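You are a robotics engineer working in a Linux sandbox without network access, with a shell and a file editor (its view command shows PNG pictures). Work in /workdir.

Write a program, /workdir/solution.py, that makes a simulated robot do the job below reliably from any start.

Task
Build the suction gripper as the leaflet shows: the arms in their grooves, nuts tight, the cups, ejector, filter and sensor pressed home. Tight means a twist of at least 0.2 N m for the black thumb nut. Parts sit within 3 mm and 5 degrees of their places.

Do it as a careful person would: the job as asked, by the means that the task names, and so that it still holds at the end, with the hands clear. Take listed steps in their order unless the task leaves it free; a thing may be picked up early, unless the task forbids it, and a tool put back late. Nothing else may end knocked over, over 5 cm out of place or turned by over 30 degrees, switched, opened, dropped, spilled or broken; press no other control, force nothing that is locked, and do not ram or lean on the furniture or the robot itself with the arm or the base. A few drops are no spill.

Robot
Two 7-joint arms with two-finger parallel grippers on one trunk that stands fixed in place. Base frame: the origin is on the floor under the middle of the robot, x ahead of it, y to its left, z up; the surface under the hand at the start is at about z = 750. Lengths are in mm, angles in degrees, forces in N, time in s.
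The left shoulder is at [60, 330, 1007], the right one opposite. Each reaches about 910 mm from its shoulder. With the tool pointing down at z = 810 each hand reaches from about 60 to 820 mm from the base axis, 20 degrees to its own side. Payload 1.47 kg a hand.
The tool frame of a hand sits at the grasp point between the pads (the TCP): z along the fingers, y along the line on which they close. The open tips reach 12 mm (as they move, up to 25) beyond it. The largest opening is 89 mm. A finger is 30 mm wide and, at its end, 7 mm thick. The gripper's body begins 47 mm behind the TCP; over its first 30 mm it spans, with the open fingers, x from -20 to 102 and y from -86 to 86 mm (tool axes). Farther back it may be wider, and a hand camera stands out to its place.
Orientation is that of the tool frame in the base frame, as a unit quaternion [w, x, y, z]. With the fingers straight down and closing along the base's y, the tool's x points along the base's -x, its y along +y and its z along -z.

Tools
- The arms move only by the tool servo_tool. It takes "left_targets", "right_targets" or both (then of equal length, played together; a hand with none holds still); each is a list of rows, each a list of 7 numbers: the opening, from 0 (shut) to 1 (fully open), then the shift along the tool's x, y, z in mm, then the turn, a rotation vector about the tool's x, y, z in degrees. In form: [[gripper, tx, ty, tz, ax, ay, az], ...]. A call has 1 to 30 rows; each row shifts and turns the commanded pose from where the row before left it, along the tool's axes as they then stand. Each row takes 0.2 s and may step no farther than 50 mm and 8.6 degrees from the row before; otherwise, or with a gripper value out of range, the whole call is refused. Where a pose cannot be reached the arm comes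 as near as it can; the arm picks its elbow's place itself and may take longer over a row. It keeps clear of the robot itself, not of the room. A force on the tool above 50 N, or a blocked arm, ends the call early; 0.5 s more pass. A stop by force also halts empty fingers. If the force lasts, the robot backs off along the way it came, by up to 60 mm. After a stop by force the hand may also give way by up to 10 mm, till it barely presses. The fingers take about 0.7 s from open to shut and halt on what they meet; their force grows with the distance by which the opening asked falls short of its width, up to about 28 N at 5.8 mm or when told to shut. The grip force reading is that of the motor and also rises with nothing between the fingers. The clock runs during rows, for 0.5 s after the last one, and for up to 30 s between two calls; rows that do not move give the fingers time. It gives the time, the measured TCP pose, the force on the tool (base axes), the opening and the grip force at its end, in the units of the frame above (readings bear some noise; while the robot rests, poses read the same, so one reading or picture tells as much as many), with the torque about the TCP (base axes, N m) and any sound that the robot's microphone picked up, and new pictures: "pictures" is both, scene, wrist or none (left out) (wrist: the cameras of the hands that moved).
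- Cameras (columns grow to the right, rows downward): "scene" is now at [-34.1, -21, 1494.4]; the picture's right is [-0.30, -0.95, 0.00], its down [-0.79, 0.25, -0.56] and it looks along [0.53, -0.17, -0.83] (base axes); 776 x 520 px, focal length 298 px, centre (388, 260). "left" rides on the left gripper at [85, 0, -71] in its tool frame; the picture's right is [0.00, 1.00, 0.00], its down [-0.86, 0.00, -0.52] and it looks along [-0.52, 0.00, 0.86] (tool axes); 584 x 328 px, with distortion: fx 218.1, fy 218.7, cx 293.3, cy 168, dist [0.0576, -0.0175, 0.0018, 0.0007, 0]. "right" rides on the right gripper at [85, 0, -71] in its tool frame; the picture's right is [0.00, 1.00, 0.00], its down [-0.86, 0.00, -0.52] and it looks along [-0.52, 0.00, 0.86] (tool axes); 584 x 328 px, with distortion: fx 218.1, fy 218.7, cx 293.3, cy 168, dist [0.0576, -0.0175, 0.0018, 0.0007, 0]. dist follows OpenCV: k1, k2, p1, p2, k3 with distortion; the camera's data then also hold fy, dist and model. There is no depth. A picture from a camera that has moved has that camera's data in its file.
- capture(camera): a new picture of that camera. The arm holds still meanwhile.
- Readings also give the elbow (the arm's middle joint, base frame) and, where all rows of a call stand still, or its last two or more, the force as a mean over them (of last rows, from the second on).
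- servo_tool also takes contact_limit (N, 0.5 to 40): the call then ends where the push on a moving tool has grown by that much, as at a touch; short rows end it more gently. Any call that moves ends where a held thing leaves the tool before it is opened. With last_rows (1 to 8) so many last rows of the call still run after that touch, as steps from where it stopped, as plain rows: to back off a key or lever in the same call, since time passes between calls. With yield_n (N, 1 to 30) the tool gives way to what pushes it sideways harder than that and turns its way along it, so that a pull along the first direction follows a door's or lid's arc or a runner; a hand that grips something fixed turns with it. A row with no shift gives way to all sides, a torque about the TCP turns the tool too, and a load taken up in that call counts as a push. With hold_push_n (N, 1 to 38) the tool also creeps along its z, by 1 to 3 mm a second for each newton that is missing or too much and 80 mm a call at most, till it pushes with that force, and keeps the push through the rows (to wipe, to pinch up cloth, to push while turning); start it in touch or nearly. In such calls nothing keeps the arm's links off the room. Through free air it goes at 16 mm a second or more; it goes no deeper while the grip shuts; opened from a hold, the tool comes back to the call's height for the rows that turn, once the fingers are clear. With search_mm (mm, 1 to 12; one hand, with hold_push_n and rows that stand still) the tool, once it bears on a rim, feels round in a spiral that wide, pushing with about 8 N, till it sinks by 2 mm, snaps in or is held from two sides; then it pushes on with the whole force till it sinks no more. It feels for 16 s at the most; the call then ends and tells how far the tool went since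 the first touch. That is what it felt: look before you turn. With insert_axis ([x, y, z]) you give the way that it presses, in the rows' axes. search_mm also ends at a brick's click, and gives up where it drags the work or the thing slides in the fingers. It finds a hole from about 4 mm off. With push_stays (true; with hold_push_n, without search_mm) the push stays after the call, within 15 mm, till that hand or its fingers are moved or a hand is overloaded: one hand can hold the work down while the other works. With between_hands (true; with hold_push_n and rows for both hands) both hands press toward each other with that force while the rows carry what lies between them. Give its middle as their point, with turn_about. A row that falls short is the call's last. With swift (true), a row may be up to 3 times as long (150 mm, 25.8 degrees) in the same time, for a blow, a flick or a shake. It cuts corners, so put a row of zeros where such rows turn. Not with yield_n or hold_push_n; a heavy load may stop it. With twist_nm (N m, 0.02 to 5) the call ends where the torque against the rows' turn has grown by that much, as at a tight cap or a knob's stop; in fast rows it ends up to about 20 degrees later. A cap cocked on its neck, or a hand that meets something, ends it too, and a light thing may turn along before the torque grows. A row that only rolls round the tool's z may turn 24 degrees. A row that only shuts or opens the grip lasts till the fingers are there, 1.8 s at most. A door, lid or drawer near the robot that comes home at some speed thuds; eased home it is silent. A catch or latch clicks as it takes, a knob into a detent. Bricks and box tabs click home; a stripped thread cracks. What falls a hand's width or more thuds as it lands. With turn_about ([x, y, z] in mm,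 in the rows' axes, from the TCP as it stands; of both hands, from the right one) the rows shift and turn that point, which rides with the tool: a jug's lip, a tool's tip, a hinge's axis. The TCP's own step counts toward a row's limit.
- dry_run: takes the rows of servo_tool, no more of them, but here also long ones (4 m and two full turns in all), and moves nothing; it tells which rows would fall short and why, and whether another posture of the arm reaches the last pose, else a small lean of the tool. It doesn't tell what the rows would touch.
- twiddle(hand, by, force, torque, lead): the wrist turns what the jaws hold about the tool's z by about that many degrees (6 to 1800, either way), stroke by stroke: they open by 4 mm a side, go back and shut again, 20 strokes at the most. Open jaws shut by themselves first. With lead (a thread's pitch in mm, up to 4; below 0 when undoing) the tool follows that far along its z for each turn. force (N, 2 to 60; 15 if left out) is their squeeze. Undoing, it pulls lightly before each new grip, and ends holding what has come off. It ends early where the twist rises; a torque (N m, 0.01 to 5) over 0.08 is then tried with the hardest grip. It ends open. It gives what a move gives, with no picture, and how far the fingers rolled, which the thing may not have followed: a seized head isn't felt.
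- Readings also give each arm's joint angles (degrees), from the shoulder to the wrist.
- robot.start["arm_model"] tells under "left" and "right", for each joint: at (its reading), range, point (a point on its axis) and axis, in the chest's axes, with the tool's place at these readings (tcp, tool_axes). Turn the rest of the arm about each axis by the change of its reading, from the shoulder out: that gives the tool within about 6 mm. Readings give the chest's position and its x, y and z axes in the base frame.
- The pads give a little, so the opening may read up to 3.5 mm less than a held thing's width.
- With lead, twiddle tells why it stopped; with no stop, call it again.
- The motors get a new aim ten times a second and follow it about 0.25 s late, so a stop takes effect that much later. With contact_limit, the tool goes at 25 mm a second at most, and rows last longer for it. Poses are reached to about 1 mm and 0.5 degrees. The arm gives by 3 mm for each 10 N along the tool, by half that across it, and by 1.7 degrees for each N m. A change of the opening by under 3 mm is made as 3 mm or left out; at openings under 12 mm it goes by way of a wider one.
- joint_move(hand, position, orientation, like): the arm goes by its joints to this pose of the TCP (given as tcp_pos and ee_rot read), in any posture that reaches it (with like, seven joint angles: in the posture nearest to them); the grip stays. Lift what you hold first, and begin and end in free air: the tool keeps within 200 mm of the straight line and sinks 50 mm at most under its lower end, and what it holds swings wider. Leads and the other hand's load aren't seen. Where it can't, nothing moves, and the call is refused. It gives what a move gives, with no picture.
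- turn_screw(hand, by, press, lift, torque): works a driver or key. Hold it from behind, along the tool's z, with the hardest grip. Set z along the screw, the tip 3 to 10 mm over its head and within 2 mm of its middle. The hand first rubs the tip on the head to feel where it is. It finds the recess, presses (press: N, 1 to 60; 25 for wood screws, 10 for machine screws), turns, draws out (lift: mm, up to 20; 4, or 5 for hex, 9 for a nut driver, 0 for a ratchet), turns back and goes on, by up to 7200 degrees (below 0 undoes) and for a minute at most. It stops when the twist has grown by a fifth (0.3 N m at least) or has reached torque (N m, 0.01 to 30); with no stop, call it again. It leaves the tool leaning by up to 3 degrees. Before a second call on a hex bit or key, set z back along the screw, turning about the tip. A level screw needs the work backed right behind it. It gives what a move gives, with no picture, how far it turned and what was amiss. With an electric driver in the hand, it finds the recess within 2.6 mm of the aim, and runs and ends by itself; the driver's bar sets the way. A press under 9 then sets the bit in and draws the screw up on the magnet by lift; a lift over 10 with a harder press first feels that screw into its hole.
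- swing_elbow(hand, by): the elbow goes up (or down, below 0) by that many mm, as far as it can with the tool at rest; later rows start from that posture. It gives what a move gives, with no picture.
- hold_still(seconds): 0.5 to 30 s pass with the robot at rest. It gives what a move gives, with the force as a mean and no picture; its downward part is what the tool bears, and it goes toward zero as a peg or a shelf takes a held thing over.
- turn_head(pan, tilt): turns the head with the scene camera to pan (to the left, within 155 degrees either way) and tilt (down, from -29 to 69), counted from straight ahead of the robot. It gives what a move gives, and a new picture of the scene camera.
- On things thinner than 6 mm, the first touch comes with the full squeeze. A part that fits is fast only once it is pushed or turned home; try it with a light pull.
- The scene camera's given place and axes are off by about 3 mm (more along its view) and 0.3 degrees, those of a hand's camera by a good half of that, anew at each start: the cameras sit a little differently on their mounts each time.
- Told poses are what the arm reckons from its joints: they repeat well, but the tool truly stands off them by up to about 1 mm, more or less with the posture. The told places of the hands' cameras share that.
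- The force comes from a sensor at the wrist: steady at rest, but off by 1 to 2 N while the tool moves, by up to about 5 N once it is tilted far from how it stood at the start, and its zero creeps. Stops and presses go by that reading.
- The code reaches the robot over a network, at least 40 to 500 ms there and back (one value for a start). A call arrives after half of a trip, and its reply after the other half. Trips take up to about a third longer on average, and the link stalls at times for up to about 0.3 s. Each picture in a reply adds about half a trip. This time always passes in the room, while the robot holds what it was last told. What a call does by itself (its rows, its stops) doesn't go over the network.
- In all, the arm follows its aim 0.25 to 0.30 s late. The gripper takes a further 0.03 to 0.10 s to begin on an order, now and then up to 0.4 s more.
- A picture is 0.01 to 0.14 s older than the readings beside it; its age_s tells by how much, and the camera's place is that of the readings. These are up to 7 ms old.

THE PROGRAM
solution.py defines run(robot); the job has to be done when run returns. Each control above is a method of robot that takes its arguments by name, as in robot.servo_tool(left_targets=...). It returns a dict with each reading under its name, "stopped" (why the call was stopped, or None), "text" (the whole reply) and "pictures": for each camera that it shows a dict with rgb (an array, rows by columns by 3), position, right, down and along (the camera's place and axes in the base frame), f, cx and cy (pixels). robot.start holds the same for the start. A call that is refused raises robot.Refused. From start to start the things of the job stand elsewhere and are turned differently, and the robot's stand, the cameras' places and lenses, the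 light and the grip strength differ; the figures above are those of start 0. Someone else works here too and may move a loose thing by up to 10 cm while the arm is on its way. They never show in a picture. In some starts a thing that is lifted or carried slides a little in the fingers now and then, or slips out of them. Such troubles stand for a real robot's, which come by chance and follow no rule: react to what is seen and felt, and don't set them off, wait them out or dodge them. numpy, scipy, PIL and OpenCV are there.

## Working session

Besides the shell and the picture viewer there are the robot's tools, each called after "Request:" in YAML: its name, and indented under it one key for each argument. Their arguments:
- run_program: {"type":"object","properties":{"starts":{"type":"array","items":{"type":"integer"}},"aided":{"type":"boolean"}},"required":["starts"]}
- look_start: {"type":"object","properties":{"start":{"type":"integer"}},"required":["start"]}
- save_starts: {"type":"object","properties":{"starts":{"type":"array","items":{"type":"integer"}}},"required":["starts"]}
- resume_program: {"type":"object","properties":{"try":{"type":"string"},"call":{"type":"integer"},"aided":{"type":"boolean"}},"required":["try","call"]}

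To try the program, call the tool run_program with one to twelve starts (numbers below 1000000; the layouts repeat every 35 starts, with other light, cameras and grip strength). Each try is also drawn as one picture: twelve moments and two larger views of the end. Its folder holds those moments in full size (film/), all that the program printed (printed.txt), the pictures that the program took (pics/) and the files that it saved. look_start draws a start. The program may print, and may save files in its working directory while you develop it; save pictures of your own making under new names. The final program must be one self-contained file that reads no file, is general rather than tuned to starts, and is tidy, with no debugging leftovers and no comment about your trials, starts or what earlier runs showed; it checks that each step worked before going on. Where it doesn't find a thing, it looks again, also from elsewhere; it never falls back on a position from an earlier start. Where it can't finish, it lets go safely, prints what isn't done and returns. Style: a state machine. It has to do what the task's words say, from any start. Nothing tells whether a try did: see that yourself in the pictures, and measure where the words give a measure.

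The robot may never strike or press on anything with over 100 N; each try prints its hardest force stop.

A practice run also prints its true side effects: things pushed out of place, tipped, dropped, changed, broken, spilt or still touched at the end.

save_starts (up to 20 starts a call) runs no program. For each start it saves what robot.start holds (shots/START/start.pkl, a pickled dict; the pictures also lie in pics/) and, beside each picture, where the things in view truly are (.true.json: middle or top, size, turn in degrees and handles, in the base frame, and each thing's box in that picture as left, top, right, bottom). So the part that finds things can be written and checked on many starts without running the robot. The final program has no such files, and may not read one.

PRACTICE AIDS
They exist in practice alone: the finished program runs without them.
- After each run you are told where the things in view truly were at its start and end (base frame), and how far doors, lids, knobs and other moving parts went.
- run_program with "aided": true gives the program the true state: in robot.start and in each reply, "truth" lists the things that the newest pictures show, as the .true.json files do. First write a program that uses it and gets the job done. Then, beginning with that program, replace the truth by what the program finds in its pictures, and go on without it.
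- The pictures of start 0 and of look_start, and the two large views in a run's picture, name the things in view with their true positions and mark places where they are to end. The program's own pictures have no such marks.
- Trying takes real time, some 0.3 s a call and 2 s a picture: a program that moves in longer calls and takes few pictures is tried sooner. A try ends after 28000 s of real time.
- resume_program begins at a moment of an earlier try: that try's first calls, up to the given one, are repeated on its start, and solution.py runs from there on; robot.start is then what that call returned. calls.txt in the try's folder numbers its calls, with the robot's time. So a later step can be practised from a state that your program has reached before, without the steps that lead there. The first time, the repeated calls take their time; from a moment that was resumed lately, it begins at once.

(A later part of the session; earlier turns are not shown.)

```bash
cd /workdir; cat src/a_geom.py src/b_models.py
```

```text
"""Builds the suction gripper of the leaflet with two arms, from pictures and touch.

The hand cameras find the kit's board, the gripper body and the loose parts by comparing their pictures
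with models of the things. A planner picks grasps, and sets a part down for a new grasp where it lies
badly. A state machine (class Job) takes the leaflet's steps in order and checks each one.
Lengths are in mm, angles in degrees, forces in N.
"""
import collections
import functools
import itertools
from dataclasses import dataclass, field

import cv2
import numpy as np
from scipy.spatial.transform import Rotation

cv2.setNumThreads(1)

# ---------------------------------------------------------------- geometry

X, Y, Z = np.eye(3)


def vec(*values):
    return np.array(values, float)


def dot(a, b):
    return (np.asarray(a) * b).sum(-1)


def norm(v):
    return np.sqrt(dot(v, v))


def unit(v):
    return v / np.maximum(norm(v), 1e-9)[..., None]


def across(v, axis):
    """The part of v that is square to the unit vector axis."""
    return v - dot(v, axis)[..., None] * axis


def angle(a, b):
    return np.degrees(np.arccos(np.clip(dot(unit(a), unit(b)), -1, 1)))


def heading(degrees):
    a = np.radians(degrees)
    return np.stack([np.cos(a), np.sin(a), np.zeros_like(a)], -1)


def bearing(v):
    return np.degrees(np.arctan2(v[..., 1], v[..., 0]))


def transposed(matrix):
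    return np.swapaxes(matrix, -1, -2)


def turn(rotvec):
    """Rotation matrices of rotation vectors."""
    flat = Rotation.from_rotvec(np.radians(rotvec).reshape(-1, 3)).as_matrix()
    return flat.reshape(np.shape(rotvec)[:-1] + (3, 3))


def turn_of(matrix):
    return Rotation.from_matrix(matrix).as_rotvec(degrees=True)


def spin(axis, degrees):
    """Rotation matrices about the axis with this index."""
    c, s = np.cos(np.radians(degrees)), np.sin(np.radians(degrees))
    i, j = (axis + 1) % 3, (axis + 2) % 3
    matrix = np.zeros(np.shape(degrees) + (3, 3))
    matrix[..., axis, axis] = 1
    matrix[..., i, i], matrix[..., j, j], matrix[..., i, j], matrix[..., j, i] = c, c, -s, s
    return matrix


def turn_between(a, b):
    """The smallest rotation that takes direction a to direction b."""
    return turn(unit(np.cross(a, b + vec(1e-7, 2e-7, 0))) * angle(a, b)[..., None])


def grid(*lines):
    """All combinations of values from the lines, one in each row."""
    return np.stack(np.meshgrid(*lines, indexing='ij'), -1).reshape(-1, len(lines)).astype(float)


class Pose:
    """One placement or an array of them; pose @ pose chains, pose(points) carries points."""

    def __init__(self, rot=np.eye(3), pos=(0, 0, 0)):
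        rot, pos = np.asarray(rot, float), np.asarray(pos, float)
        shape = np.broadcast_shapes(rot.shape[:-2], pos.shape[:-1])
        self.rot, self.pos = np.broadcast_to(rot, shape + (3, 3)), np.broadcast_to(pos, shape + (3,))

    @staticmethod
    def stack(poses):
        return Pose(np.concatenate([p.rot.reshape(-1, 3, 3) for p in poses]),
                    np.concatenate([p.pos.reshape(-1, 3) for p in poses]))

    def __len__(self):
        return len(self.pos.reshape(-1, 3))

    def __getitem__(self, index):
        return Pose(self.rot[index], self.pos[index])

    def __matmul__(self, other):
        return Pose(self.rot @ other.rot, (self.rot @ other.pos[..., None])[..., 0] + self.pos)

    def __call__(self, points):
        points = np.asarray(points)
        return points @ transposed(self.rot) + (self.pos if points.ndim == 1 else self.pos[..., None, :])

    def inverse(self):
        back = np.linalg.inv(self.rot)
        return Pose(back, -(back @ self.pos[..., None])[..., 0])

    def shifted(self, by):
        return Pose(self.rot, self.pos + by)

    def turned(self, rot, about):
        return Pose(rot, about) @ self.shifted(-about)

    @property
    def axis(self):
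        return self.rot[..., 2]


class Solid:
    """Boxes (x0, x1, y0, y1, z0, z1, material) and upright cones (x, y, z0, z1, r0, r1, material)."""

    def __init__(self, boxes=(), cones=(), spacing=2.0):
        self.boxes = np.array(boxes, float).reshape(-1, 7)
        self.cones = np.array(cones, float).reshape(-1, 7)
        self.material = np.r_[self.boxes[:, 6], self.cones[:, 6]].astype(np.uint8)
        x, y, z0, z1, r0, r1 = self.cones[:, :6].T
        r = np.maximum(r0, r1)
        self.bounds = np.r_[self.boxes[:, :6], np.c_[x - r, x + r, y - r, y + r, z0, z1]].reshape(-1, 3, 2)
        self.corners = np.stack([self.bounds[:, (0, 1, 2), pick]
                                 for pick in itertools.product((0, 1), repeat=3)], 1)
        self.low, self.high = self.bounds[..., 0].min(0), self.bounds[..., 1].max(0)
        self.middle = (self.low + self.high) / 2
        self.spacing = spacing

    def hull(self, margin=0.0):
        """Corners of the box round the whole solid."""
        return grid(*zip(self.low - margin, self.high + margin))

    def _steps(self, length, spacing=None):
        count = max(1, int(length / (spacing or self.spacing) + 0.37))
        return (np.arange(count) + 0.5) / count

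    def _sharp_edges(self):
        points, tangents = [], []
        for bounds in self.bounds[:len(self.boxes)]:
            for a, j, k in itertools.product(range(3), (0, 1), (0, 1)):
                length = bounds[a, 1] - bounds[a, 0]
                if length >= 1:
                    line = np.tile(np.roll([0, bounds[a - 2, j], bounds[a - 1, k]], a), (len(self._steps(length)), 1))
                    line[:, a] = bounds[a, 0] + length * self._steps(length)
                    points.append(line)
                    tangents.append(np.tile(np.eye(3)[a], (len(line), 1)))
        for x, y, z0, z1, r0, r1, _ in self.cones:
            for z, r in ((z1, r1), (z0, r0))[:1 if z1 - z0 < 0.5 else 2]:
                out = heading(360 * self._steps(max(2 * np.pi * r, 12 * self.spacing)))
                points.append(vec(x, y, z) + r * out)
                tangents.append(np.cross(Z, out))
        flanks = [(*c[:6], s) for c in self.cones if c[3] - c[2] > 1 for s in self._steps(c[3] - c[2])]
        return np.vstack(points), np.vstack(tangents), np.array(flanks).reshape(-1, 7)

    def edges(self, eye):
        """Points and tangents of all edges, and of the cones' outlines as seen from eye."""
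        points, tangents, flanks = self._sharp_edges
        x, y, z0, z1, r0, r1, share = flanks.T
        slope = (r1 - r0) / (z1 - z0)
        to_eye = np.c_[eye[0] - x, eye[1] - y]
        cosine = (r0 + slope * (eye[2] - z0)) / np.maximum(norm(to_eye), 1e-6)
        half = np.degrees(np.arccos(np.clip(cosine, -1, 1)))
        points, tangents = [points], [tangents]
        for side in (-1, 1):
            out = heading(bearing(to_eye) + side * half)
            line = np.c_[x, y, z0 + share * (z1 - z0)] + out * (r0 + share * (r1 - r0))[:, None]
            points.append(line[abs(cosine) < 1])
            tangents.append(unit(Z + out * slope[:, None])[abs(cosine) < 1])
        return np.vstack(points), np.vstack(tangents)

    @functools.lru_cache(maxsize=200)
    def skin(self, spacing):
        """Points spread over all faces."""
        points = []
        for bounds in self.bounds[:len(self.boxes)]:
            lines = [np.linspace(low, high, int(np.ceil((high - low) / spacing)) + 1) for low, high in bounds]
            points += [grid(*[bounds[b] if b == a else lines[b] for b in range(3)]) for a in range(3)]
        for x, y, z0, z1, r0, r1, _ in self.cones:
            count = int(np.ceil(np.hypot(z1 - z0, r1 - r0) / spacing)) + 1
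            rings = list(zip(np.linspace(z0, z1, count), np.linspace(r0, r1, count)))
            rings += [(z, r) for z, rim in ((z0, r0), (z1, r1)) for r in np.arange(0, rim, spacing)]
            for z, r in rings:
                count = 4 * int(np.ceil(np.pi * r / 2 / spacing)) or 1
                points.append(vec(x, y, z) + r * heading(np.arange(count) * 360 / count))
        return np.vstack(points).astype(np.float32)

    def cast(self, pose, eye, rays, pieces=None):
        """How far along each ray from eye the solid at each pose is met (inf if never), and on which face.
        Each piece has three face numbers."""
        back = pose.inverse()
        start = np.moveaxis(back(eye).astype(np.float32)[..., None], -2, 0)
        step = np.moveaxis(back.rot.astype(np.float32) @ rays.T.astype(np.float32), -2, 0) + np.float32(1e-9)
        depth = np.full(step.shape[1:], np.inf, np.float32)
        faces = np.zeros(depth.shape, np.uint8)
        with np.errstate(all='ignore'):
            for i in range(len(self.material)) if pieces is None else pieces:
                if i < len(self.boxes):
                    reach, met, face = self._meet_box(self.bounds[i].tolist(), start, step)
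                else:
                    reach, met, face = self._meet_cone(self.cones[i - len(self.boxes)].tolist(), start, step)
                met &= (reach > 0) & (reach < depth)
                np.copyto(depth, reach, where=met)
                np.copyto(faces, face + np.uint8(3 * i), where=met)
        return depth, faces

    @staticmethod
    def _meet_box(bounds, start, step):
        ends = [((low - s) / d, (high - s) / d) for (low, high), s, d in zip(bounds, start, step)]
        entries = [np.minimum(*pair) for pair in ends]
        near = functools.reduce(np.maximum, entries)
        far = functools.reduce(np.minimum, [np.maximum(*pair) for pair in ends])
        return near, near <= far, (near > entries[0]) * np.uint8(1) + (near == entries[2])

    @staticmethod
    def _meet_cone(cone, start, step):
        x, y, z0, z1, r0, r1, _ = cone
        (ox, oy, oz), (dx, dy, dz) = (start[0] - x, start[1] - y, start[2]), step
        slope = (r1 - r0) / (z1 - z0)
        radius = r0 + slope * (oz - z0)
        flat, toward, off = dx * dx + dy * dy, ox * dx + oy * dy, ox * ox + oy * oy
        a, b = flat - slope * slope * dz * dz, toward - slope * radius * dz
        flank = (-b - np.sqrt(b * b - a * (off - radius * radius))) / a
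        on_flank = abs(oz - (z0 + z1) / 2 + flank * dz) <= (z1 - z0) / 2
        above = (oz > (z0 + z1) / 2).astype(np.float32)
        cap = (z0 + above * (z1 - z0) - oz) / dz
        on_cap = (cap * (cap * flat + 2 * toward) <= (r0 + above * (r1 - r0)) ** 2 - off) & ((oz > z1) | (oz < z0))
        return np.where(on_cap, cap, flank), on_cap | on_flank, on_cap


def lathe(profile, x=0.0, y=0.0):
    """Cones of a turned shape from rows (z0, z1, r0, r1, material)."""
    return [(x, y, *row) for row in profile]


def mirrored(boxes):
    """The boxes together with their mirror images across y = 0."""
    return list(boxes) + [(x0, x1, -y1, -y0, *rest) for x0, x1, y0, y1, *rest in boxes]


# ---------------------------------------------------------------- the things

(OTHER, TABLE, BOARD, SILVER, STEEL, BRASS, BLACK, PLATE, BLOCK, BLUE, ORANGE, RED, GREEN, WHITE, YELLOW,
 FINGER, PAPER, CLOTH, HOLE, GREY) = range(20)

# The board and the body have their origins under the body's middle, on the board's top.
TABLE_TOP, BOARD_THICKNESS = 750.0, 8.0
STUDS = (112.0, -112.0, 0.0)
PORTS = ((26.0, 56.0), (-26.0, 56.0), (0.0, -56.0))
SOCKETS = (-200.0, -262.0, -324.0)
PANEL = (-188.8, 129.0, -370.0, 370.0, -BOARD_THICKNESS, 0.0, BOARD)
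RESTS = [(15 + side * half - 4, 15 + side * half + 4, y - 15, y + 15, 0, 8, GREY)
         for y, half in ((196, 54), (258, 35), (320, 54)) for side in (-1, 1)]
BLOCKS = [(-100, -80, y - 10, y + 10, 0, 12, GREY) for y in SOCKETS]
KIT_BOARD = Solid(
    [PANEL, (-183, -164.7, -75, 75, 0, 0.2, YELLOW), *RESTS, *BLOCKS,
     *[(-94.6, -85.4, y - 4.6, y + 4.6, 12, 12.1, HOLE) for y in SOCKETS]],
    [(x, y, 0, 8, 2.9, 2.9, GREY) for x in (15, 80) for y in SOCKETS], spacing=4)
BODY = Solid(
    [(-65, 65, -90, 90, 0, 12, PLATE), (-60, -52, -40, 40, 12, 12.2, YELLOW),
     (-19.2, 19.2, -135, 135, 41, 67, SILVER),
     (19.2, 41.7, 41.3, 70.6, 43.5, 66.8, BLOCK), (-41.7, -19.2, 41.3, 70.6, 43.5, 66.8, BLOCK),
     *[(-19.2, 19.2, y + side - 2, y + side + 2, 67, 72, SILVER) for y in STUDS for side in (-14, 14)]],
    [(0, 0, 12, 32, 28, 28, SILVER), (0, 0, 32, 41, 38, 38, SILVER),
     *[(0, y, 67, 94, 2.8, 2.8, STEEL) for y in STUDS],
     *[(x, y, 66.8, 77.4, 7.9, 7.9, BRASS) for x, y in PORTS],
     *[(x, y, 77.4, 77.5, 4.2, 4.2, HOLE) for x, y in PORTS]], spacing=3)

# What stands round the board: the leaflet behind it, stacked cloth at its left, a heap of cloth at its right.
LEAFLET = Solid([(0, 6, -210, 210, 0, 308, PAPER)], spacing=6)
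LEAFLET_LEAN = Pose(spin(1, 30.8))
SURROUNDINGS = Solid(
    [(-470, 420, -800, 800, -9, -8, TABLE), (-199, 173, 403, 700, -8, 34, CLOTH), (-158, -80, -620, -428, -8, 30, CLOTH)],
    [cone for x, y, r in ((-58, -474, 77), (-8, -540, 85), (-80, -565, 70))
     for cone in lathe([(-8, 75, r, r, CLOTH), (75, 122, r, r - 30, CLOTH)], x, y)])


@dataclass(eq=False)
class Kind:
    """A kind of part. Its origin is the middle of its lower end, and z points up once it is mounted."""
    name: str
    count: int
    solid: Solid
    colour: int
    rests: tuple            # the tilts at which it can lie on a level surface
    tips: float             # how far above its lower end the fingertips should be to mount it
    lean: float             # a lean of the tool that starts to hinder mounting it
    reach: float = 0.0      # from an arm's middle to its nipples
    squashed: float = 0.0   # a cup's width in the grip

    @property
    def is_arm(self):
        return self.reach > 0

    @property
    def is_cup(self):
        return self.squashed > 0


def arm_kind(name, count, half, reach, colour):
    nipple = [(14, 18, 7.4, 7.4, BRASS), (18, 36, 6.1, 6.1, STEEL), (36, 45, 3.4, 3.4, STEEL)]
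    cones = lathe(nipple, reach) + lathe(nipple, -reach) + lathe([(14, 14.1, 3.5, 3.5, HOLE)])
    return Kind(name, count, Solid([(-half, half, -10, 10, 0, 14, colour)], cones), colour, (0, 90), 6.5, 15, reach)


def turned(*profile):
    return Solid(cones=lathe(profile), spacing=1.5)


STEM = (0, 10, 4, 4, STEEL)
LONG_ARM = arm_kind('long arm', 2, 90, 78, SILVER)
SHORT_ARM = arm_kind('short arm', 1, 62, 50, BLACK)
NUT = Kind('thumb nut', 3, turned((0, 8, 6.5, 6.5, BLACK), (8, 19, 13.3, 13.3, BLACK), (19, 19.1, 3, 3, HOLE)),
           BLACK, (0, 50, 90, 180), 7, 17)
BLUE_CUP = Kind('blue cup', 4, turned((0, 12, 7.6, 7.6, BLUE), (12, 16, 7.6, 13, BLUE), (16, 19.3, 13, 8, BLUE),
                                      (19.3, 23, 8, 13, BLUE), (23, 27, 13, 8, BLUE), (27, 32, 8, 15, BLUE)),
                BLUE, (0, 71, 83, 180), 13, 11, squashed=20)
ORANGE_CUP = Kind('orange cup', 2, turned((0, 12, 8, 8, ORANGE), (12, 18, 8, 9.2, ORANGE), (18, 25, 9.2, 18, ORANGE)),
                  ORANGE, (0, 68, 180), 12, 11, squashed=24)
EJECTOR = Kind('ejector', 1, turned(STEM, (10, 30, 9, 9, RED), (30, 46, 7.5, 7.5, RED)), RED, (0, 90, 180), 14, 20)
FILTER = Kind('filter', 1, turned(STEM, (10, 15, 10.6, 10.6, GREY), (15, 39, 10.2, 10.2, WHITE), (39, 43, 11, 11, WHITE)),
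              WHITE, (0, 89, 180), 14, 20)
SENSOR = Kind('sensor', 1, turned(STEM, (10, 15.5, 7, 7, STEEL), (15.5, 34, 12, 12, GREEN)), GREEN, (0, 90, 180), 15, 20)
FITTINGS = (EJECTOR, FILTER, SENSOR)
KINDS = (BLUE_CUP, ORANGE_CUP, EJECTOR, SENSOR, LONG_ARM, SHORT_ARM, NUT, FILTER)

# The gripper, in the tool's frame.
FULL_OPENING = 88.8
CAMERA_MOUNT = Pose(np.array([Y, (-0.8554, 0, -0.5180), (-0.5180, 0, 0.8554)]).T, (85, 0, -70.8))
PALM = Solid([(-28, 28, -53, 53, -75, -47, FINGER), (-38, 38, -53, 53, -150, -75, FINGER),
              (-60, -33, -16, 16, -121, -82, FINGER), (38, 110, -15, 15, -100, -67, FINGER),
              (-38, 38, -38, 38, -195, -150, FINGER)])


def fingertip(width):
    """How far the fingers reach beyond the TCP at this opening."""
    return np.sqrt(55 ** 2 - (width / 2 - 9) ** 2) - 29.8


def fingers(width):
    """The fingers as the hand's camera sees them."""
    y, tip = width / 2, fingertip(width) - 2.45
    return Solid(mirrored([(-14.4, 13.2, y, y + 1.05, tip - 38, tip + 0.7, FINGER),
                           (-16.7, 15.5, y + 1.05, y + 7.2, tip - 39, tip, FINGER),
                           (-8.9, 7.7, y + 7.2, y + 14, tip - 50, tip - 9.3, FINGER)]), spacing=1.5)


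@functools.lru_cache(maxsize=None)
def jaws(width):
    """The room that the fingers and their links take up."""
    y, tip = width / 2, fingertip(width)
    knuckle = vec(*[np.interp(width, (0, 22, 45, 89), line) for line in ((52, 62.5, 72.5, 87), (-38, -42, -50, -70))])
    corners = np.linspace(vec(y + 19, tip - 38), knuckle, 5)
    links = [(-9, 9, y, out, -75, z, FINGER) for out, z in zip(corners[1:, 0], corners[:-1, 1])]
    return Solid(mirrored([(-16, 16, y, y + 7.2, tip - 39, tip, FINGER),
                           (-9, 9, y + 7.2, y + 14, tip - 50, tip - 11, FINGER), *links]))
```

```bash
cd /workdir; cat src/c_hands.py src/g_job.py
```

```text
# ---------------------------------------------------------------- the robot

SHOULDER = {'left': vec(60, 330, 1007), 'right': vec(60, -330, 1007)}
JOINT_SIGNS = {'left': vec(-1, 1, -1, 1, -1, 1, -1), 'right': np.ones(7)}
JOINT_LOW, JOINT_HIGH = vec(-175, -116, -175, -3, -175, -95, -175), vec(175, 118, 175, 181, 175, 178, 175)
UPPER_ARM, FOREARM, WRIST = vec(52.5, 0, 293), vec(-77.5, 0, 342.5), vec(-76, 0, 246.8)
FLANGE = spin(2, 180)
DOWN = spin(1, 180)
ARM_STYLES = ((0, 1), (25, 1), (-25, 1), (50, 1), (-50, 1), (0, -1), (30, -1), (-30, -1))


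def forward(side, joints):
    """The tool's pose, the elbow and the wrist at these joint angles."""
    q = np.moveaxis(joints * JOINT_SIGNS[side], -1, 0)
    upper = spin(2, q[0]) @ spin(1, q[1]) @ spin(2, q[2])
    fore = upper @ spin(1, q[3])
    hand = fore @ spin(2, q[4]) @ spin(1, q[5])
    elbow = SHOULDER[side] + upper @ UPPER_ARM
    wrist = elbow + fore @ FOREARM
    return Pose(hand @ spin(2, q[6]) @ FLANGE, wrist + hand @ WRIST), elbow, wrist


def posture(side, tool, style):
    """Joint angles for the tool's poses with the elbow's swing and the wrist's side of style, and how
    awkward they are: inf where the arm can't take them with room to spare."""
    swing, flip = np.radians(style[0]), style[1]
    upper_length, fore_length = norm(UPPER_ARM), norm(FOREARM)
    offset = np.degrees(np.arctan2(UPPER_ARM[0], UPPER_ARM[2]) - np.arctan2(FOREARM[0], FOREARM[2]))
    z = tool.axis
    centre = tool.pos - WRIST[2] * z - SHOULDER[side]
    along = unit(centre) - 0.3 * Z
    for _ in range(12):
        y = flip * unit(np.cross(along, z))
        wrist = centre - WRIST[0] * np.cross(y, z)
        span, out = norm(wrist), unit(wrist)
        cosine = (span ** 2 - upper_length ** 2 - fore_length ** 2) / (2 * upper_length * fore_length)
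        bend = np.degrees(np.arccos(np.clip(cosine, -1, 1))) + offset
        chord = UPPER_ARM + spin(1, bend) @ FOREARM
        level = unit(np.cross(Z, out))
        hinge = np.cos(swing) * level + np.sin(swing) * np.cross(out, level)
        upper = np.stack([np.cross(hinge, out), hinge, out], -1) @ spin(1, -bearing(chord[..., (2, 0)]))
        fore = upper @ spin(1, bend)
        along = fore[..., 2]
    hand = np.stack([np.cross(y, z), y, z], -1)
    m, n = transposed(fore) @ hand, transposed(hand) @ tool.rot @ FLANGE
    sign = np.where(dot(upper[..., :2, 2], out[..., :2]) >= 0, 1.0, -1.0)
    joints = JOINT_SIGNS[side] * np.degrees(np.stack([
        np.arctan2(sign * upper[..., 1, 2], sign * upper[..., 0, 2]),
        sign * np.arccos(np.clip(upper[..., 2, 2], -1, 1)),
        np.arctan2(sign * upper[..., 2, 1], -sign * upper[..., 2, 0]), np.radians(bend),
        np.arctan2(-m[..., 0, 1], m[..., 1, 1]), np.arctan2(-m[..., 2, 0], m[..., 2, 2]),
        np.arctan2(n[..., 1, 0], n[..., 0, 0])], -1))
    slack = upper_length + fore_length - span
    room = np.minimum(joints - JOINT_LOW, JOINT_HIGH - joints).min(-1)
    cost = (abs(style[0]) / 12 + 4 * (flip < 0) + np.maximum(25 - slack, 0) ** 2 / 60
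            + np.maximum(35 - room, 0) / 5 + np.maximum(15 - abs(joints[..., 5]), 0) / 5 + abs(joints[..., 6]) / 120)
    off_trunk = wrist[..., 0] + SHOULDER[side][0] > 150
    reached = (slack > 3) & (room > 10) & off_trunk & (norm(forward(side, joints)[0].pos - tool.pos) < 1)
    return joints, np.where(reached, cost, np.inf)


def best_posture(side, tools, rise=0.0):
    """For an array of poses: the least awkward joint angles from which the tool can also rise, and their cost."""
    joints, costs = np.zeros((len(tools), 7)), np.full(len(tools), np.inf)
    near = norm(tools.pos - WRIST[2] * tools.axis - SHOULDER[side]) < norm(UPPER_ARM) + norm(FOREARM) - WRIST[0]
    for style in ARM_STYLES:
        todo = np.flatnonzero(near & (costs > 2 + abs(style[0]) / 12 + 4 * (style[1] < 0)))
        if len(todo):
            found, cost = posture(side, tools[todo], style)
            if rise:
                raised, cost_raised = posture(side, tools[todo].shifted(rise * Z), style)
                cost = np.where(abs(raised - found).max(-1) < 40, np.maximum(cost, cost_raised), np.inf)
            better = cost < costs[todo]
            joints[todo[better]], costs[todo[better]] = found[better], cost[better]
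    return joints, costs


def postures_near(side, tools, like):
    """For each of the poses that the arm can reach, the joint angles nearest to like."""
    found, costs = map(np.array, zip(*[posture(side, tools, style) for style in ARM_STYLES]))
    changes = abs(found - like).max(-1) + costs
    return found[changes.argmin(0), np.arange(len(tools))][np.isfinite(changes.min(0))]


class Mishap(Exception):
    """A step went otherwise than planned."""


class Link:
    """The connection to the robot, with its newest readings."""

    def __init__(self, robot):
        self.robot, self.reply = robot, robot.start

    def call(self, name, **arguments):
        try:
            reply = getattr(self.robot, name)(**arguments)
        except self.robot.Refused as refusal:
            raise Mishap(f'{name} was refused: {refusal}') from refusal
        if 'left_tcp_pos' in reply:
            self.reply = reply
        return reply


class Hand:
    """One arm with its gripper. Rows go from the commanded pose, which is tracked in aim."""

    def __init__(self, link, side):
        self.link, self.side = link, side
        self.aim, self.opening = self.pose, FULL_OPENING
        self.camera, self.tint = CAMERA_MOUNT, np.zeros(3)

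    def _read(self, name):
        return np.array(self.link.reply[f'{self.side}_{name}'], float)

    @property
    def pose(self):
        return Pose(Rotation.from_quat(np.roll(self._read('ee_rot'), -1)).as_matrix(), self._read('tcp_pos'))

    @property
    def joints(self):
        return self._read('joint angles')

    @property
    def width(self):
        return float(self._read('grip_width'))

    @property
    def force(self):
        return self._read('force')

    @property
    def compliance(self):
        """How far the tool gives way to a force, in mm for each N."""
        joints, axis = self.joints, self.pose.axis
        lever = (forward(self.side, joints + 0.1 * np.eye(7))[0].pos - forward(self.side, joints)[0].pos) / np.radians(0.1)
        return 0.85e-6 * lever.T @ lever + 0.15 * (np.eye(3) + np.outer(axis, axis))

    def rows_to(self, goal, stride):
        shift, twist = goal.pos - self.aim.pos, turn_of(self.aim.rot.T @ goal.rot)
        count = int(max(1, np.ceil(norm(shift) / stride), np.ceil(norm(twist) / 6)))
        frames = self.aim.rot @ turn(np.arange(count)[:, None] * twist / count)
        return [[self.opening / FULL_OPENING, *(shift @ frame / count).tolist(), *(twist / count).tolist()]
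                for frame in frames]

    def servo(self, rows, **options):
        return self.link.call('servo_tool', **{f'{self.side}_targets': rows}, **options)

    def move(self, goal, opening=None, stride=30.0, **options):
        """Goes straight toward goal and gives the reply of the last call, which may tell of a stop."""
        if opening is not None:
            self.opening = float(np.clip(opening, 0, FULL_OPENING))
        start, rows = self.aim, self.rows_to(goal, stride)
        for first in range(0, len(rows), 30):
            reply = self.servo(rows[first:first + 30], **options)
            if reply['stopped'] and "on the row's line" in reply['text']:
                way = unit(goal.pos - start.pos)
                self.aim = Pose(goal.rot, start.pos + way * dot(self.pose.pos - start.pos, way))
                return reply
            if reply['stopped'] or 'out of reach' in reply['text']:
                self.aim = self.pose
                return reply
        self.aim = goal
        return reply

    def go(self, goal, opening=None, stride=30.0, **options):
        """Goes straight to goal through free air."""
        for _ in range(2):
            reply = self.move(goal, opening, stride, **options)
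            if reply['stopped']:
                raise Mishap(f'the {self.side} hand was stopped: {reply["stopped"]}')
            if norm(self.pose.pos - goal.pos) < 2.2 and norm(turn_of(self.pose.rot.T @ goal.rot)) < 1.5:
                return
            self.aim = self.pose
        raise Mishap(f'the {self.side} hand fell short of its aim')

    def set_opening(self, opening):
        if opening != self.opening:
            self.move(self.aim, opening)

    def swing(self, goal, joints):
        """Goes to goal by the joints."""
        quaternion = np.roll(Rotation.from_matrix(np.array(goal.rot)).as_quat(), 1)
        reply = self.link.call('joint_move', hand=self.side, position=goal.pos.tolist(),
                               orientation=quaternion.tolist(), like=joints.tolist())
        if reply['stopped'] or norm(self.pose.pos - goal.pos) > 8:
            self.aim = self.pose
            raise Mishap(f'the {self.side} arm was stopped on its way: {reply["stopped"]}')
        self.aim = goal


# ---------------------------------------------------------------- the job

class Job:
    """The state machine. Each state is a method that gives the next state."""
    FIRST_STATION = vec(490, 170, 1100), vec(580, 190, 750)
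    STATIONS = np.array([((-290, 150, 290), (-220, 170, 0)), ((-90, 390, 280), (-50, 340, 0)),
                         ((120, 300, 290), (50, 250, 0)), ((90, 50, 300), (20, 50, 0))], float)
    MOST_TOURS, MOST_TRIES, MOST_MISHAPS = 10, 16, 40
    TWIST, PUSH = 0.3, 32

    def __init__(self, robot):
        self.link, self.world = Link(robot), World()
        self.hands = {side: Hand(self.link, side) for side in SHOULDER}
        self.pilot = Pilot(self.world, self.hands)
        self.random = np.random.default_rng(0)
        self.count = collections.Counter()
        self.hand = self.hands['left']
        self.slot = self.route = self.hold = self.stop = None
        self.part = self.held = None        # the part in work and, while it is held, its pose in the tool's frame
        self.hint = None                    # where a part has gone missing
        self.failed = []                    # (side, tool pose) of holds that haven't worked

    def run(self):
        state = self.survey
        while state:
            try:
                state = state()
            except Mishap as mishap:
                print(f'{mishap}.')
                state = self.recover if self.may_try('mishaps', self.MOST_MISHAPS) else self.finish

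    def may_try(self, what, most):
        self.count[what] += 1
        return self.count[what] <= most

    # ------------------------------------------------------------ looking

    def look(self):
        picture = self.link.call('capture', camera=self.hand.side)['pictures'][self.hand.side]
        view = View(self.hand, picture)
        if self.held:
            self.part.pose = view.tool @ self.held
        if self.world.board:
            view.balance(self.world.things())
        return view

    def look_from(self, eye, target):
        """A list of the view from eye toward target; it is empty if the hand in work can't get there."""
        along = unit(target - eye)
        right, rolls = unit(across(Y, along)), np.arange(0, 360, 15)
        tools = Pose(np.stack([right, np.cross(along, right), along], -1) @ spin(2, rolls), eye) @ CAMERA_MOUNT.inverse()
        joints, costs = best_posture(self.hand.side, tools)
        clear = (Room(self.world, []).gaps(tools, FULL_OPENING, False, 20) > 20) & (angle(tools.axis, -Z) < 62)
        costs = np.where(clear, costs + 2 * np.sin(np.radians(rolls)) ** 2, np.inf)
        if not np.isfinite(costs.min()):
            return []
        self.pilot.travel(self.hand, tools[costs.argmin()], joints[costs.argmin()])
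        self.hand.set_opening(FULL_OPENING)
        return [self.look()]

    def look_around(self, point, distance, bearings):
        """Views of a point from several sides, by the hand on its side."""
        self.hand = self.hands['left' if point[1] > 0 else 'right']
        back = bearing(SHOULDER[self.hand.side] - point)
        return [view for turned_by in bearings
                for view in self.look_from(point + distance * (Z + 0.4 * heading(back + turned_by)), point)]

    def tour(self):
        """Views of the whole bench by both hands; each tour stands a little elsewhere than the one before."""
        views, stray = [], 40 * min(self.count['tours'] - 1, 1.5)
        for self.hand in sorted(self.hands.values(), key=lambda hand: hand is not self.hand):
            def visit(station, frame):
                eye, target = frame(station * self.pilot.outward(self.hand))
                shift = stray * self.random.normal(size=3) * (1, 1, 0.3)
                views.extend(self.look_from(eye + shift, target + across(shift, Z) * self.random.uniform(-1, 1.5)))

            visit(np.array(self.FIRST_STATION), Pose())
            if self.world.board or self.world.find_board(views):
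                for station in self.STATIONS:
                    visit(station, self.world.board)
        return views

    def see_held(self, view):
        """Corrects where the part sits in the fingers."""
        kind, tool = self.part.kind, view.tool
        squash = min(1.0, (view.width + 1) / (2 * kind.solid.high[1])) if kind.is_cup else 1.0
        shape = tool @ Pose(np.diag([1, squash, 1])) @ tool.inverse()
        askew = (90 - angle(self.held.axis, Y)) * kind.is_arm
        guesses = grid((0, -4, 4), [0], (0, -4, 4, 9), np.unique([0, askew, askew / 2]), (0, -8, 8, -20, 20), [0])
        spread = vec(1.5, 0.3, 1.5, 1 + abs(askew) / 3, 3, 1)
        pose, quality = self.world.trace(self.part, [view], tool @ Pose(pos=(TIP - 6) * Z), spread, guesses, shape)
        if quality > World.THERE:
            self.part.pose, self.held = pose, tool.inverse() @ pose

    def see_slot(self, slot, view):
        """Corrects where the body, or the board, and the slot's arm are."""
        if slot in self.world.sockets:
            self.world.follow_board([view])
        elif not self.world.follow_body([view]):
            self.world.body_lost = True
            raise Mishap('the body is not where it was')
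        if slot.carrier:
            self.world.follow_arm(slot.carrier, [view])

    # ------------------------------------------------------------ moving

    def bias(self, side, tools):
        """The added cost of holds like those that have failed, and of those far from where the hand is."""
        def likeness_to(pose, shift, twist):
            turned_by = np.degrees(np.arccos(np.clip((np.einsum('nij,ij->n', tools.rot, pose.rot) - 1) / 2, -1, 1)))
            return np.exp(-(norm(tools.pos - pose.pos) / shift) ** 2 - (turned_by / twist) ** 2)

        cost = sum(6 * likeness_to(pose, 12, 25) for failed_side, pose in self.failed if failed_side == side)
        return cost + (2.5 - 2.5 * likeness_to(self.hand.pose, 400, 30) if side == self.hand.side else 3)

    def come_over(self, hold):
        self.hold, self.hand = hold, self.hands[hold.side]
        self.pilot.travel(self.hand, hold.hover, hold.joints)
        self.hand.set_opening(hold.opening)

    def reach_down(self, hold):
        """Takes the open hand from over a hold down to it."""
        hand, out = self.hand, way_out(hold.tool)
        hand.go(hold.hover, hold.opening)
        for off, stride in (10, 5), (0, 1.5):
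            if hand.move(hold.tool.shifted(off * out), stride=stride, contact_limit=4)['stopped']:
                left = dot(hand.pose.pos - hold.tool.pos, out)
                if left > 2.5:
                    raise Mishap(f'the fingers met something {left:.0f} mm short of the {self.part.kind.name}')
                hand.move(hand.aim.shifted(out))
                break

    def lower(self, by, force):
        """Lowers the hand gently; tells whether it met something."""
        return bool(self.hand.move(self.hand.aim.shifted(-by * Z), stride=1.5, contact_limit=force)['stopped'])

    def withdraw(self, opening=None):
        """Takes the hand up and away from what it has worked on."""
        hand = self.hand
        if opening is not None:
            hand.set_opening(opening)
        for by, stride in (15, 3), (HOVER - 15, 5):
            if hand.move(hand.aim.shifted(by * way_out(hand.aim)), stride=stride, contact_limit=10)['stopped']:
                raise Mishap(f'the {hand.side} hand was held back')

    def check_held(self):
        if self.hand.width < 6:
            raise Mishap(f'the {self.part.kind.name} is not in the fingers')

    def height_over(self, seat):
        self.check_held()
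        return (self.hand.pose @ self.held).pos[2] - seat.pos[2]

    def line_up(self, seat, height):
        """Moves the part from where it was just seen to stand square over a seat; tells how far off it was."""
        pose = self.part.pose
        if self.part.kind.is_arm:
            rot = seat.rot @ spin(2, 180 * (dot(seat.rot[:, 0], pose.rot[:, 0]) < 0)) @ pose.rot.T
        else:
            rot = turn_between(pose.axis, seat.axis)
        shift = seat.pos + height * Z - pose.pos
        if self.hand.move(self.hand.aim.turned(rot, pose.pos).shifted(shift), stride=5, contact_limit=5)['stopped']:
            self.check_held()
            raise Mishap(f'the {self.part.kind.name} met something over its place')
        return norm(across(shift, Z)) + norm(turn_of(rot)) / 4

    def feel_in(self, force, width):
        """Feels round with the held part till it sinks."""
        hand = self.hand
        hand.servo([[0] * 7] * 3, hold_push_n=force, search_mm=width, insert_axis=(hand.pose.rot.T @ -Z).tolist())
        hand.aim = hand.pose

    def press(self, travel):
        """Pushes down harder by steps, yielding sideways, then eases off; tells whether something snapped home."""
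        hand, snapped = self.hand, False
        start, zero = hand.pose.pos, hand.force
        while not snapped and (hand.force - zero)[2] < self.PUSH and start[2] - hand.pose.pos[2] < travel:
            force = hand.force - zero
            step = hand.compliance @ (force - (max(force[2], 0) + 5) * Z) - Z - across(hand.pose.pos - start, Z) / 2
            reply = hand.move(hand.aim.shifted(step), stride=0.8)
            snapped = 'snap' in reply['text']
            if reply['stopped']:
                break
        for _ in range(3):
            if norm(hand.force - zero) > 2:
                snapped |= 'snap' in hand.move(hand.aim.shifted(hand.compliance @ (hand.force - zero)), stride=2)['text']
        return snapped

    def let_go(self, pose, slot=None):
        self.held = None
        self.world.put(self.part, pose, slot)
        self.part.views = []
        self.withdraw(self.hold.opening)

    # ------------------------------------------------------------ states

    def survey(self):
        """Finds the board, the body and the parts."""
        if not self.may_try('tours', self.MOST_TOURS):
            return self.finish
        views = self.tour()
        if not views or not self.world.map_bench(views):
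            self.world.board = None
            return self.survey
        self.world.detect(views)
        return self.choose

    def search(self):
        """Looks for what has gone missing: first near where it was, then all over."""
        world, hint, self.hint = self.world, self.hint, None
        if hint is not None:
            views = self.look_around(vec(*hint[:2], world.board.pos[2]), 260, (-70, 70))
        elif self.may_try('tours', self.MOST_TOURS):
            views = self.tour()
        else:
            return self.finish
        if views:
            world.body_lost = not (world.follow_body(views) or hint is None and world.find_body(views)) and world.body_lost
            world.weed(views)
            for height in 10, 45, 80:
                world.detect(views, height)
        self.count['searches'] += hint is None
        return self.choose

    def choose(self):
        """Picks the next thing to do for the first slot that isn't done."""
        world = self.world
        self.slot = slot = next((slot for slot in world.slots if not slot.done), None)
        if not slot:
            return self.inspect
        if slot.part:
            return self.fasten if self.may_try(slot, self.MOST_TRIES) else self.finish
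        unseen = any(map(world.missing, KINDS)) and self.count['searches'] < 1
        if unseen or world.body_lost or not world.loose(slot.kind):
            return self.search
        if not self.may_try(slot, self.MOST_TRIES):
            return self.finish
        for self.part, goal in errands(world, slot):
            self.route = Route(world, self.part, goal, self.bias)
            self.hold = self.route.pick()
            if self.hold:
                self.count['approaches'] = 0
                return self.approach
        print(f'There is no way to take the {slot.kind.name} where it lies.')
        for part in world.loose(slot.kind):
            world.forget(part)
        return self.search

    def approach(self):
        """Goes over the part and looks at it from close by."""
        self.come_over(self.hold)
        view = self.look()
        if not self.world.refresh(self.part, view):
            print(f'The {self.part.kind.name} is not where it was.')
            return self.miss_part(self.part.middle)
        hold = self.hold = self.route.pick()
        if not hold or not self.may_try('approaches', 4):
            return self.choose
        near = norm(hold.hover.pos - view.tool.pos) < 25 and norm(turn_of(view.tool.rot.T @ hold.tool.rot)) < 25
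        return self.grasp if near and hold.side == self.hand.side else self.approach

    def miss_part(self, hint):
        self.world.forget(self.part)
        self.held, self.hint, self.count['searches'] = None, hint, 0
        return self.search

    def grasp(self):
        """Takes the part and lifts it."""
        hand, hold = self.hand, self.hold
        self.reach_down(hold)
        hand.set_opening(0)
        self.held = Pose(pos=(hand.pose.inverse() @ hold.tool).pos * (1, 0, 1)) @ hold.grip.inverse()
        self.check_held()
        self.world.put(self.part, self.part.pose)
        self.withdraw()
        self.check_held()
        return self.carry

    def carry(self):
        """Looks how the part sits in the fingers, and takes it over its next stop."""
        self.check_held()
        self.see_held(self.look())
        found = self.route.place(self.hand.side, self.held.inverse())
        if not found:
            return self.lay_down
        self.stop, self.hold = found
        clear = 27 + (self.stop.slot.entry if self.stop.slot else 0)
        self.pilot.travel(self.hand, self.hold.tool.shifted(clear * Z), self.hold.joints, self.part)
        self.check_held()
        return self.mount if self.stop.slot else self.set_down

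    def set_down(self):
        """Leaves the part at a free spot."""
        self.see_held(self.look())
        self.line_up(self.stop.pose, 6)
        self.lower(6.5, 3)
        self.check_held()
        self.let_go(self.stop.rest)
        return self.choose

    def lay_down(self):
        """Leaves the part at a free spot just as it is held."""
        hand, spot = self.hand, self.route.free_spot()
        lowest = (hand.pose @ self.held)(self.part.kind.solid.skin(5))[:, 2].min()
        goal = hand.pose.shifted(across(spot - self.part.middle, Z) + (spot[2] + 60 - lowest) * Z)
        self.pilot.travel(hand, goal, hand.joints, self.part)
        self.lower(75, 3)
        self.let_go(hand.pose @ self.held)
        return self.miss_part(spot)

    def mount(self):
        """Lines the part up over its slot and puts it in."""
        slot, kind = self.stop.slot, self.part.kind
        for number, height in enumerate((12, 4, 4, 4, 4)):
            view = self.look()
            self.see_slot(slot, view)
            self.see_held(view)
            if self.line_up(self.world.seat(slot), slot.entry + height) < 1 and number > 1:
                break
        seat = self.world.seat(slot)
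        self.lower(self.height_over(seat) - slot.slack + 1.5, 6 if kind.is_arm else 3)
        if not kind.is_cup and self.height_over(seat) > (slot.entry + slot.slack) / 2:
            self.feel_in(*((10, 5) if kind.is_arm else (8, 4)))
            if self.height_over(seat) > (slot.entry + slot.slack) / 2:
                raise Mishap(f'the {kind.name} did not go in')
        snapped = slot in self.world.slots and not kind.is_arm and kind is not NUT and self.press(slot.slack + 6)
        self.let_go(seat.shifted((not snapped) * slot.slack * Z), slot)
        slot.fast = snapped or kind.is_arm
        return self.verify if slot is self.slot else self.choose

    def verify(self):
        """Looks at the part in its slot."""
        slot, world = self.slot, self.world
        views = [self.look()]
        self.see_slot(slot, views[0])
        if not world.follow_part(slot, views):
            print(f'The {slot.name} is not in its place.')
            return self.miss_part(world.seat(slot).pos)
        shift, tilt = world.misfit(slot)
        slot.done = slot.fast and norm(shift) < 2.5 and tilt < 4
        if slot.done:
            print(f'The {slot.name} is in place.')
            self.failed = []
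        elif norm(across(shift, Z)) > 3 or tilt > 12 or slot.kind.is_arm or slot.kind.is_cup:
            world.put(slot.part, slot.part.pose)
        return self.choose

    def fasten(self):
        """Turns a nut tight, or presses a fitting home with the fingertips."""
        slot, self.part = self.slot, self.slot.part
        grips = turning_grips() if slot.kind is NUT else pressing_grips(slot.kind)
        for _ in range(2):
            upright = self.world.seat(slot).shifted(self.world.misfit(slot)[0][2] * Z)
            hold = best_hold(grips.holds(Room(self.world, [self.part]), upright, 1, bias=self.bias))
            if not hold:
                raise Mishap(f'the {slot.name} is out of reach')
            self.come_over(hold)
            self.see_slot(slot, self.look())
        self.reach_down(hold)
        if slot.kind is NUT:
            slot.fast = self.tighten()
        else:
            self.lower(14, 3)
            slot.fast = self.press(slot.slack + 4) or slot.fast
        self.withdraw()
        return self.verify

    def tighten(self):
        hand = self.hand
        for _ in range(4):
            reply = self.link.call('twiddle', hand=hand.side, by=1800, lead=1, torque=self.TWIST)
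            hand.aim, hand.opening = hand.pose, hand.width
            if reply['stopped']:
                return 'torque' in reply['stopped']
        return False

    def inspect(self):
        """Looks over the whole gripper once more."""
        return self.finish

    def recover(self):
        """Gets the hand clear after a mishap."""
        hand = self.hand
        if self.hold:
            self.failed.append((self.hold.side, self.hold.tool))
        hand.aim = hand.pose
        if self.held and hand.width < 6:
            hand.set_opening(self.hold.opening)
            self.withdraw()
            return self.miss_part(hand.pose.pos)
        if self.held and self.may_try(self.slot, self.MOST_TRIES):
            self.withdraw()
            return self.lay_down if self.world.body_lost else self.carry
        if self.held:
            return self.finish
        self.withdraw()
        return self.choose if self.world.leaflet else self.survey

    def finish(self):
        """Lets go of what is still held, takes the hands clear and tells what isn't done."""
        for step in [self.lay_down] * bool(self.held) + [functools.partial(self.pilot.park, hand) for hand in self.hands.values()]:
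            try:
                step()
            except Mishap as mishap:
                print(f'{mishap}.')
        undone = [slot.name for slot in self.world.slots if not slot.done]
        print('Not done: ' + ', '.join(undone) + '.' if undone else 'The gripper is built.')


def run(robot):
    Job(robot).run()
```

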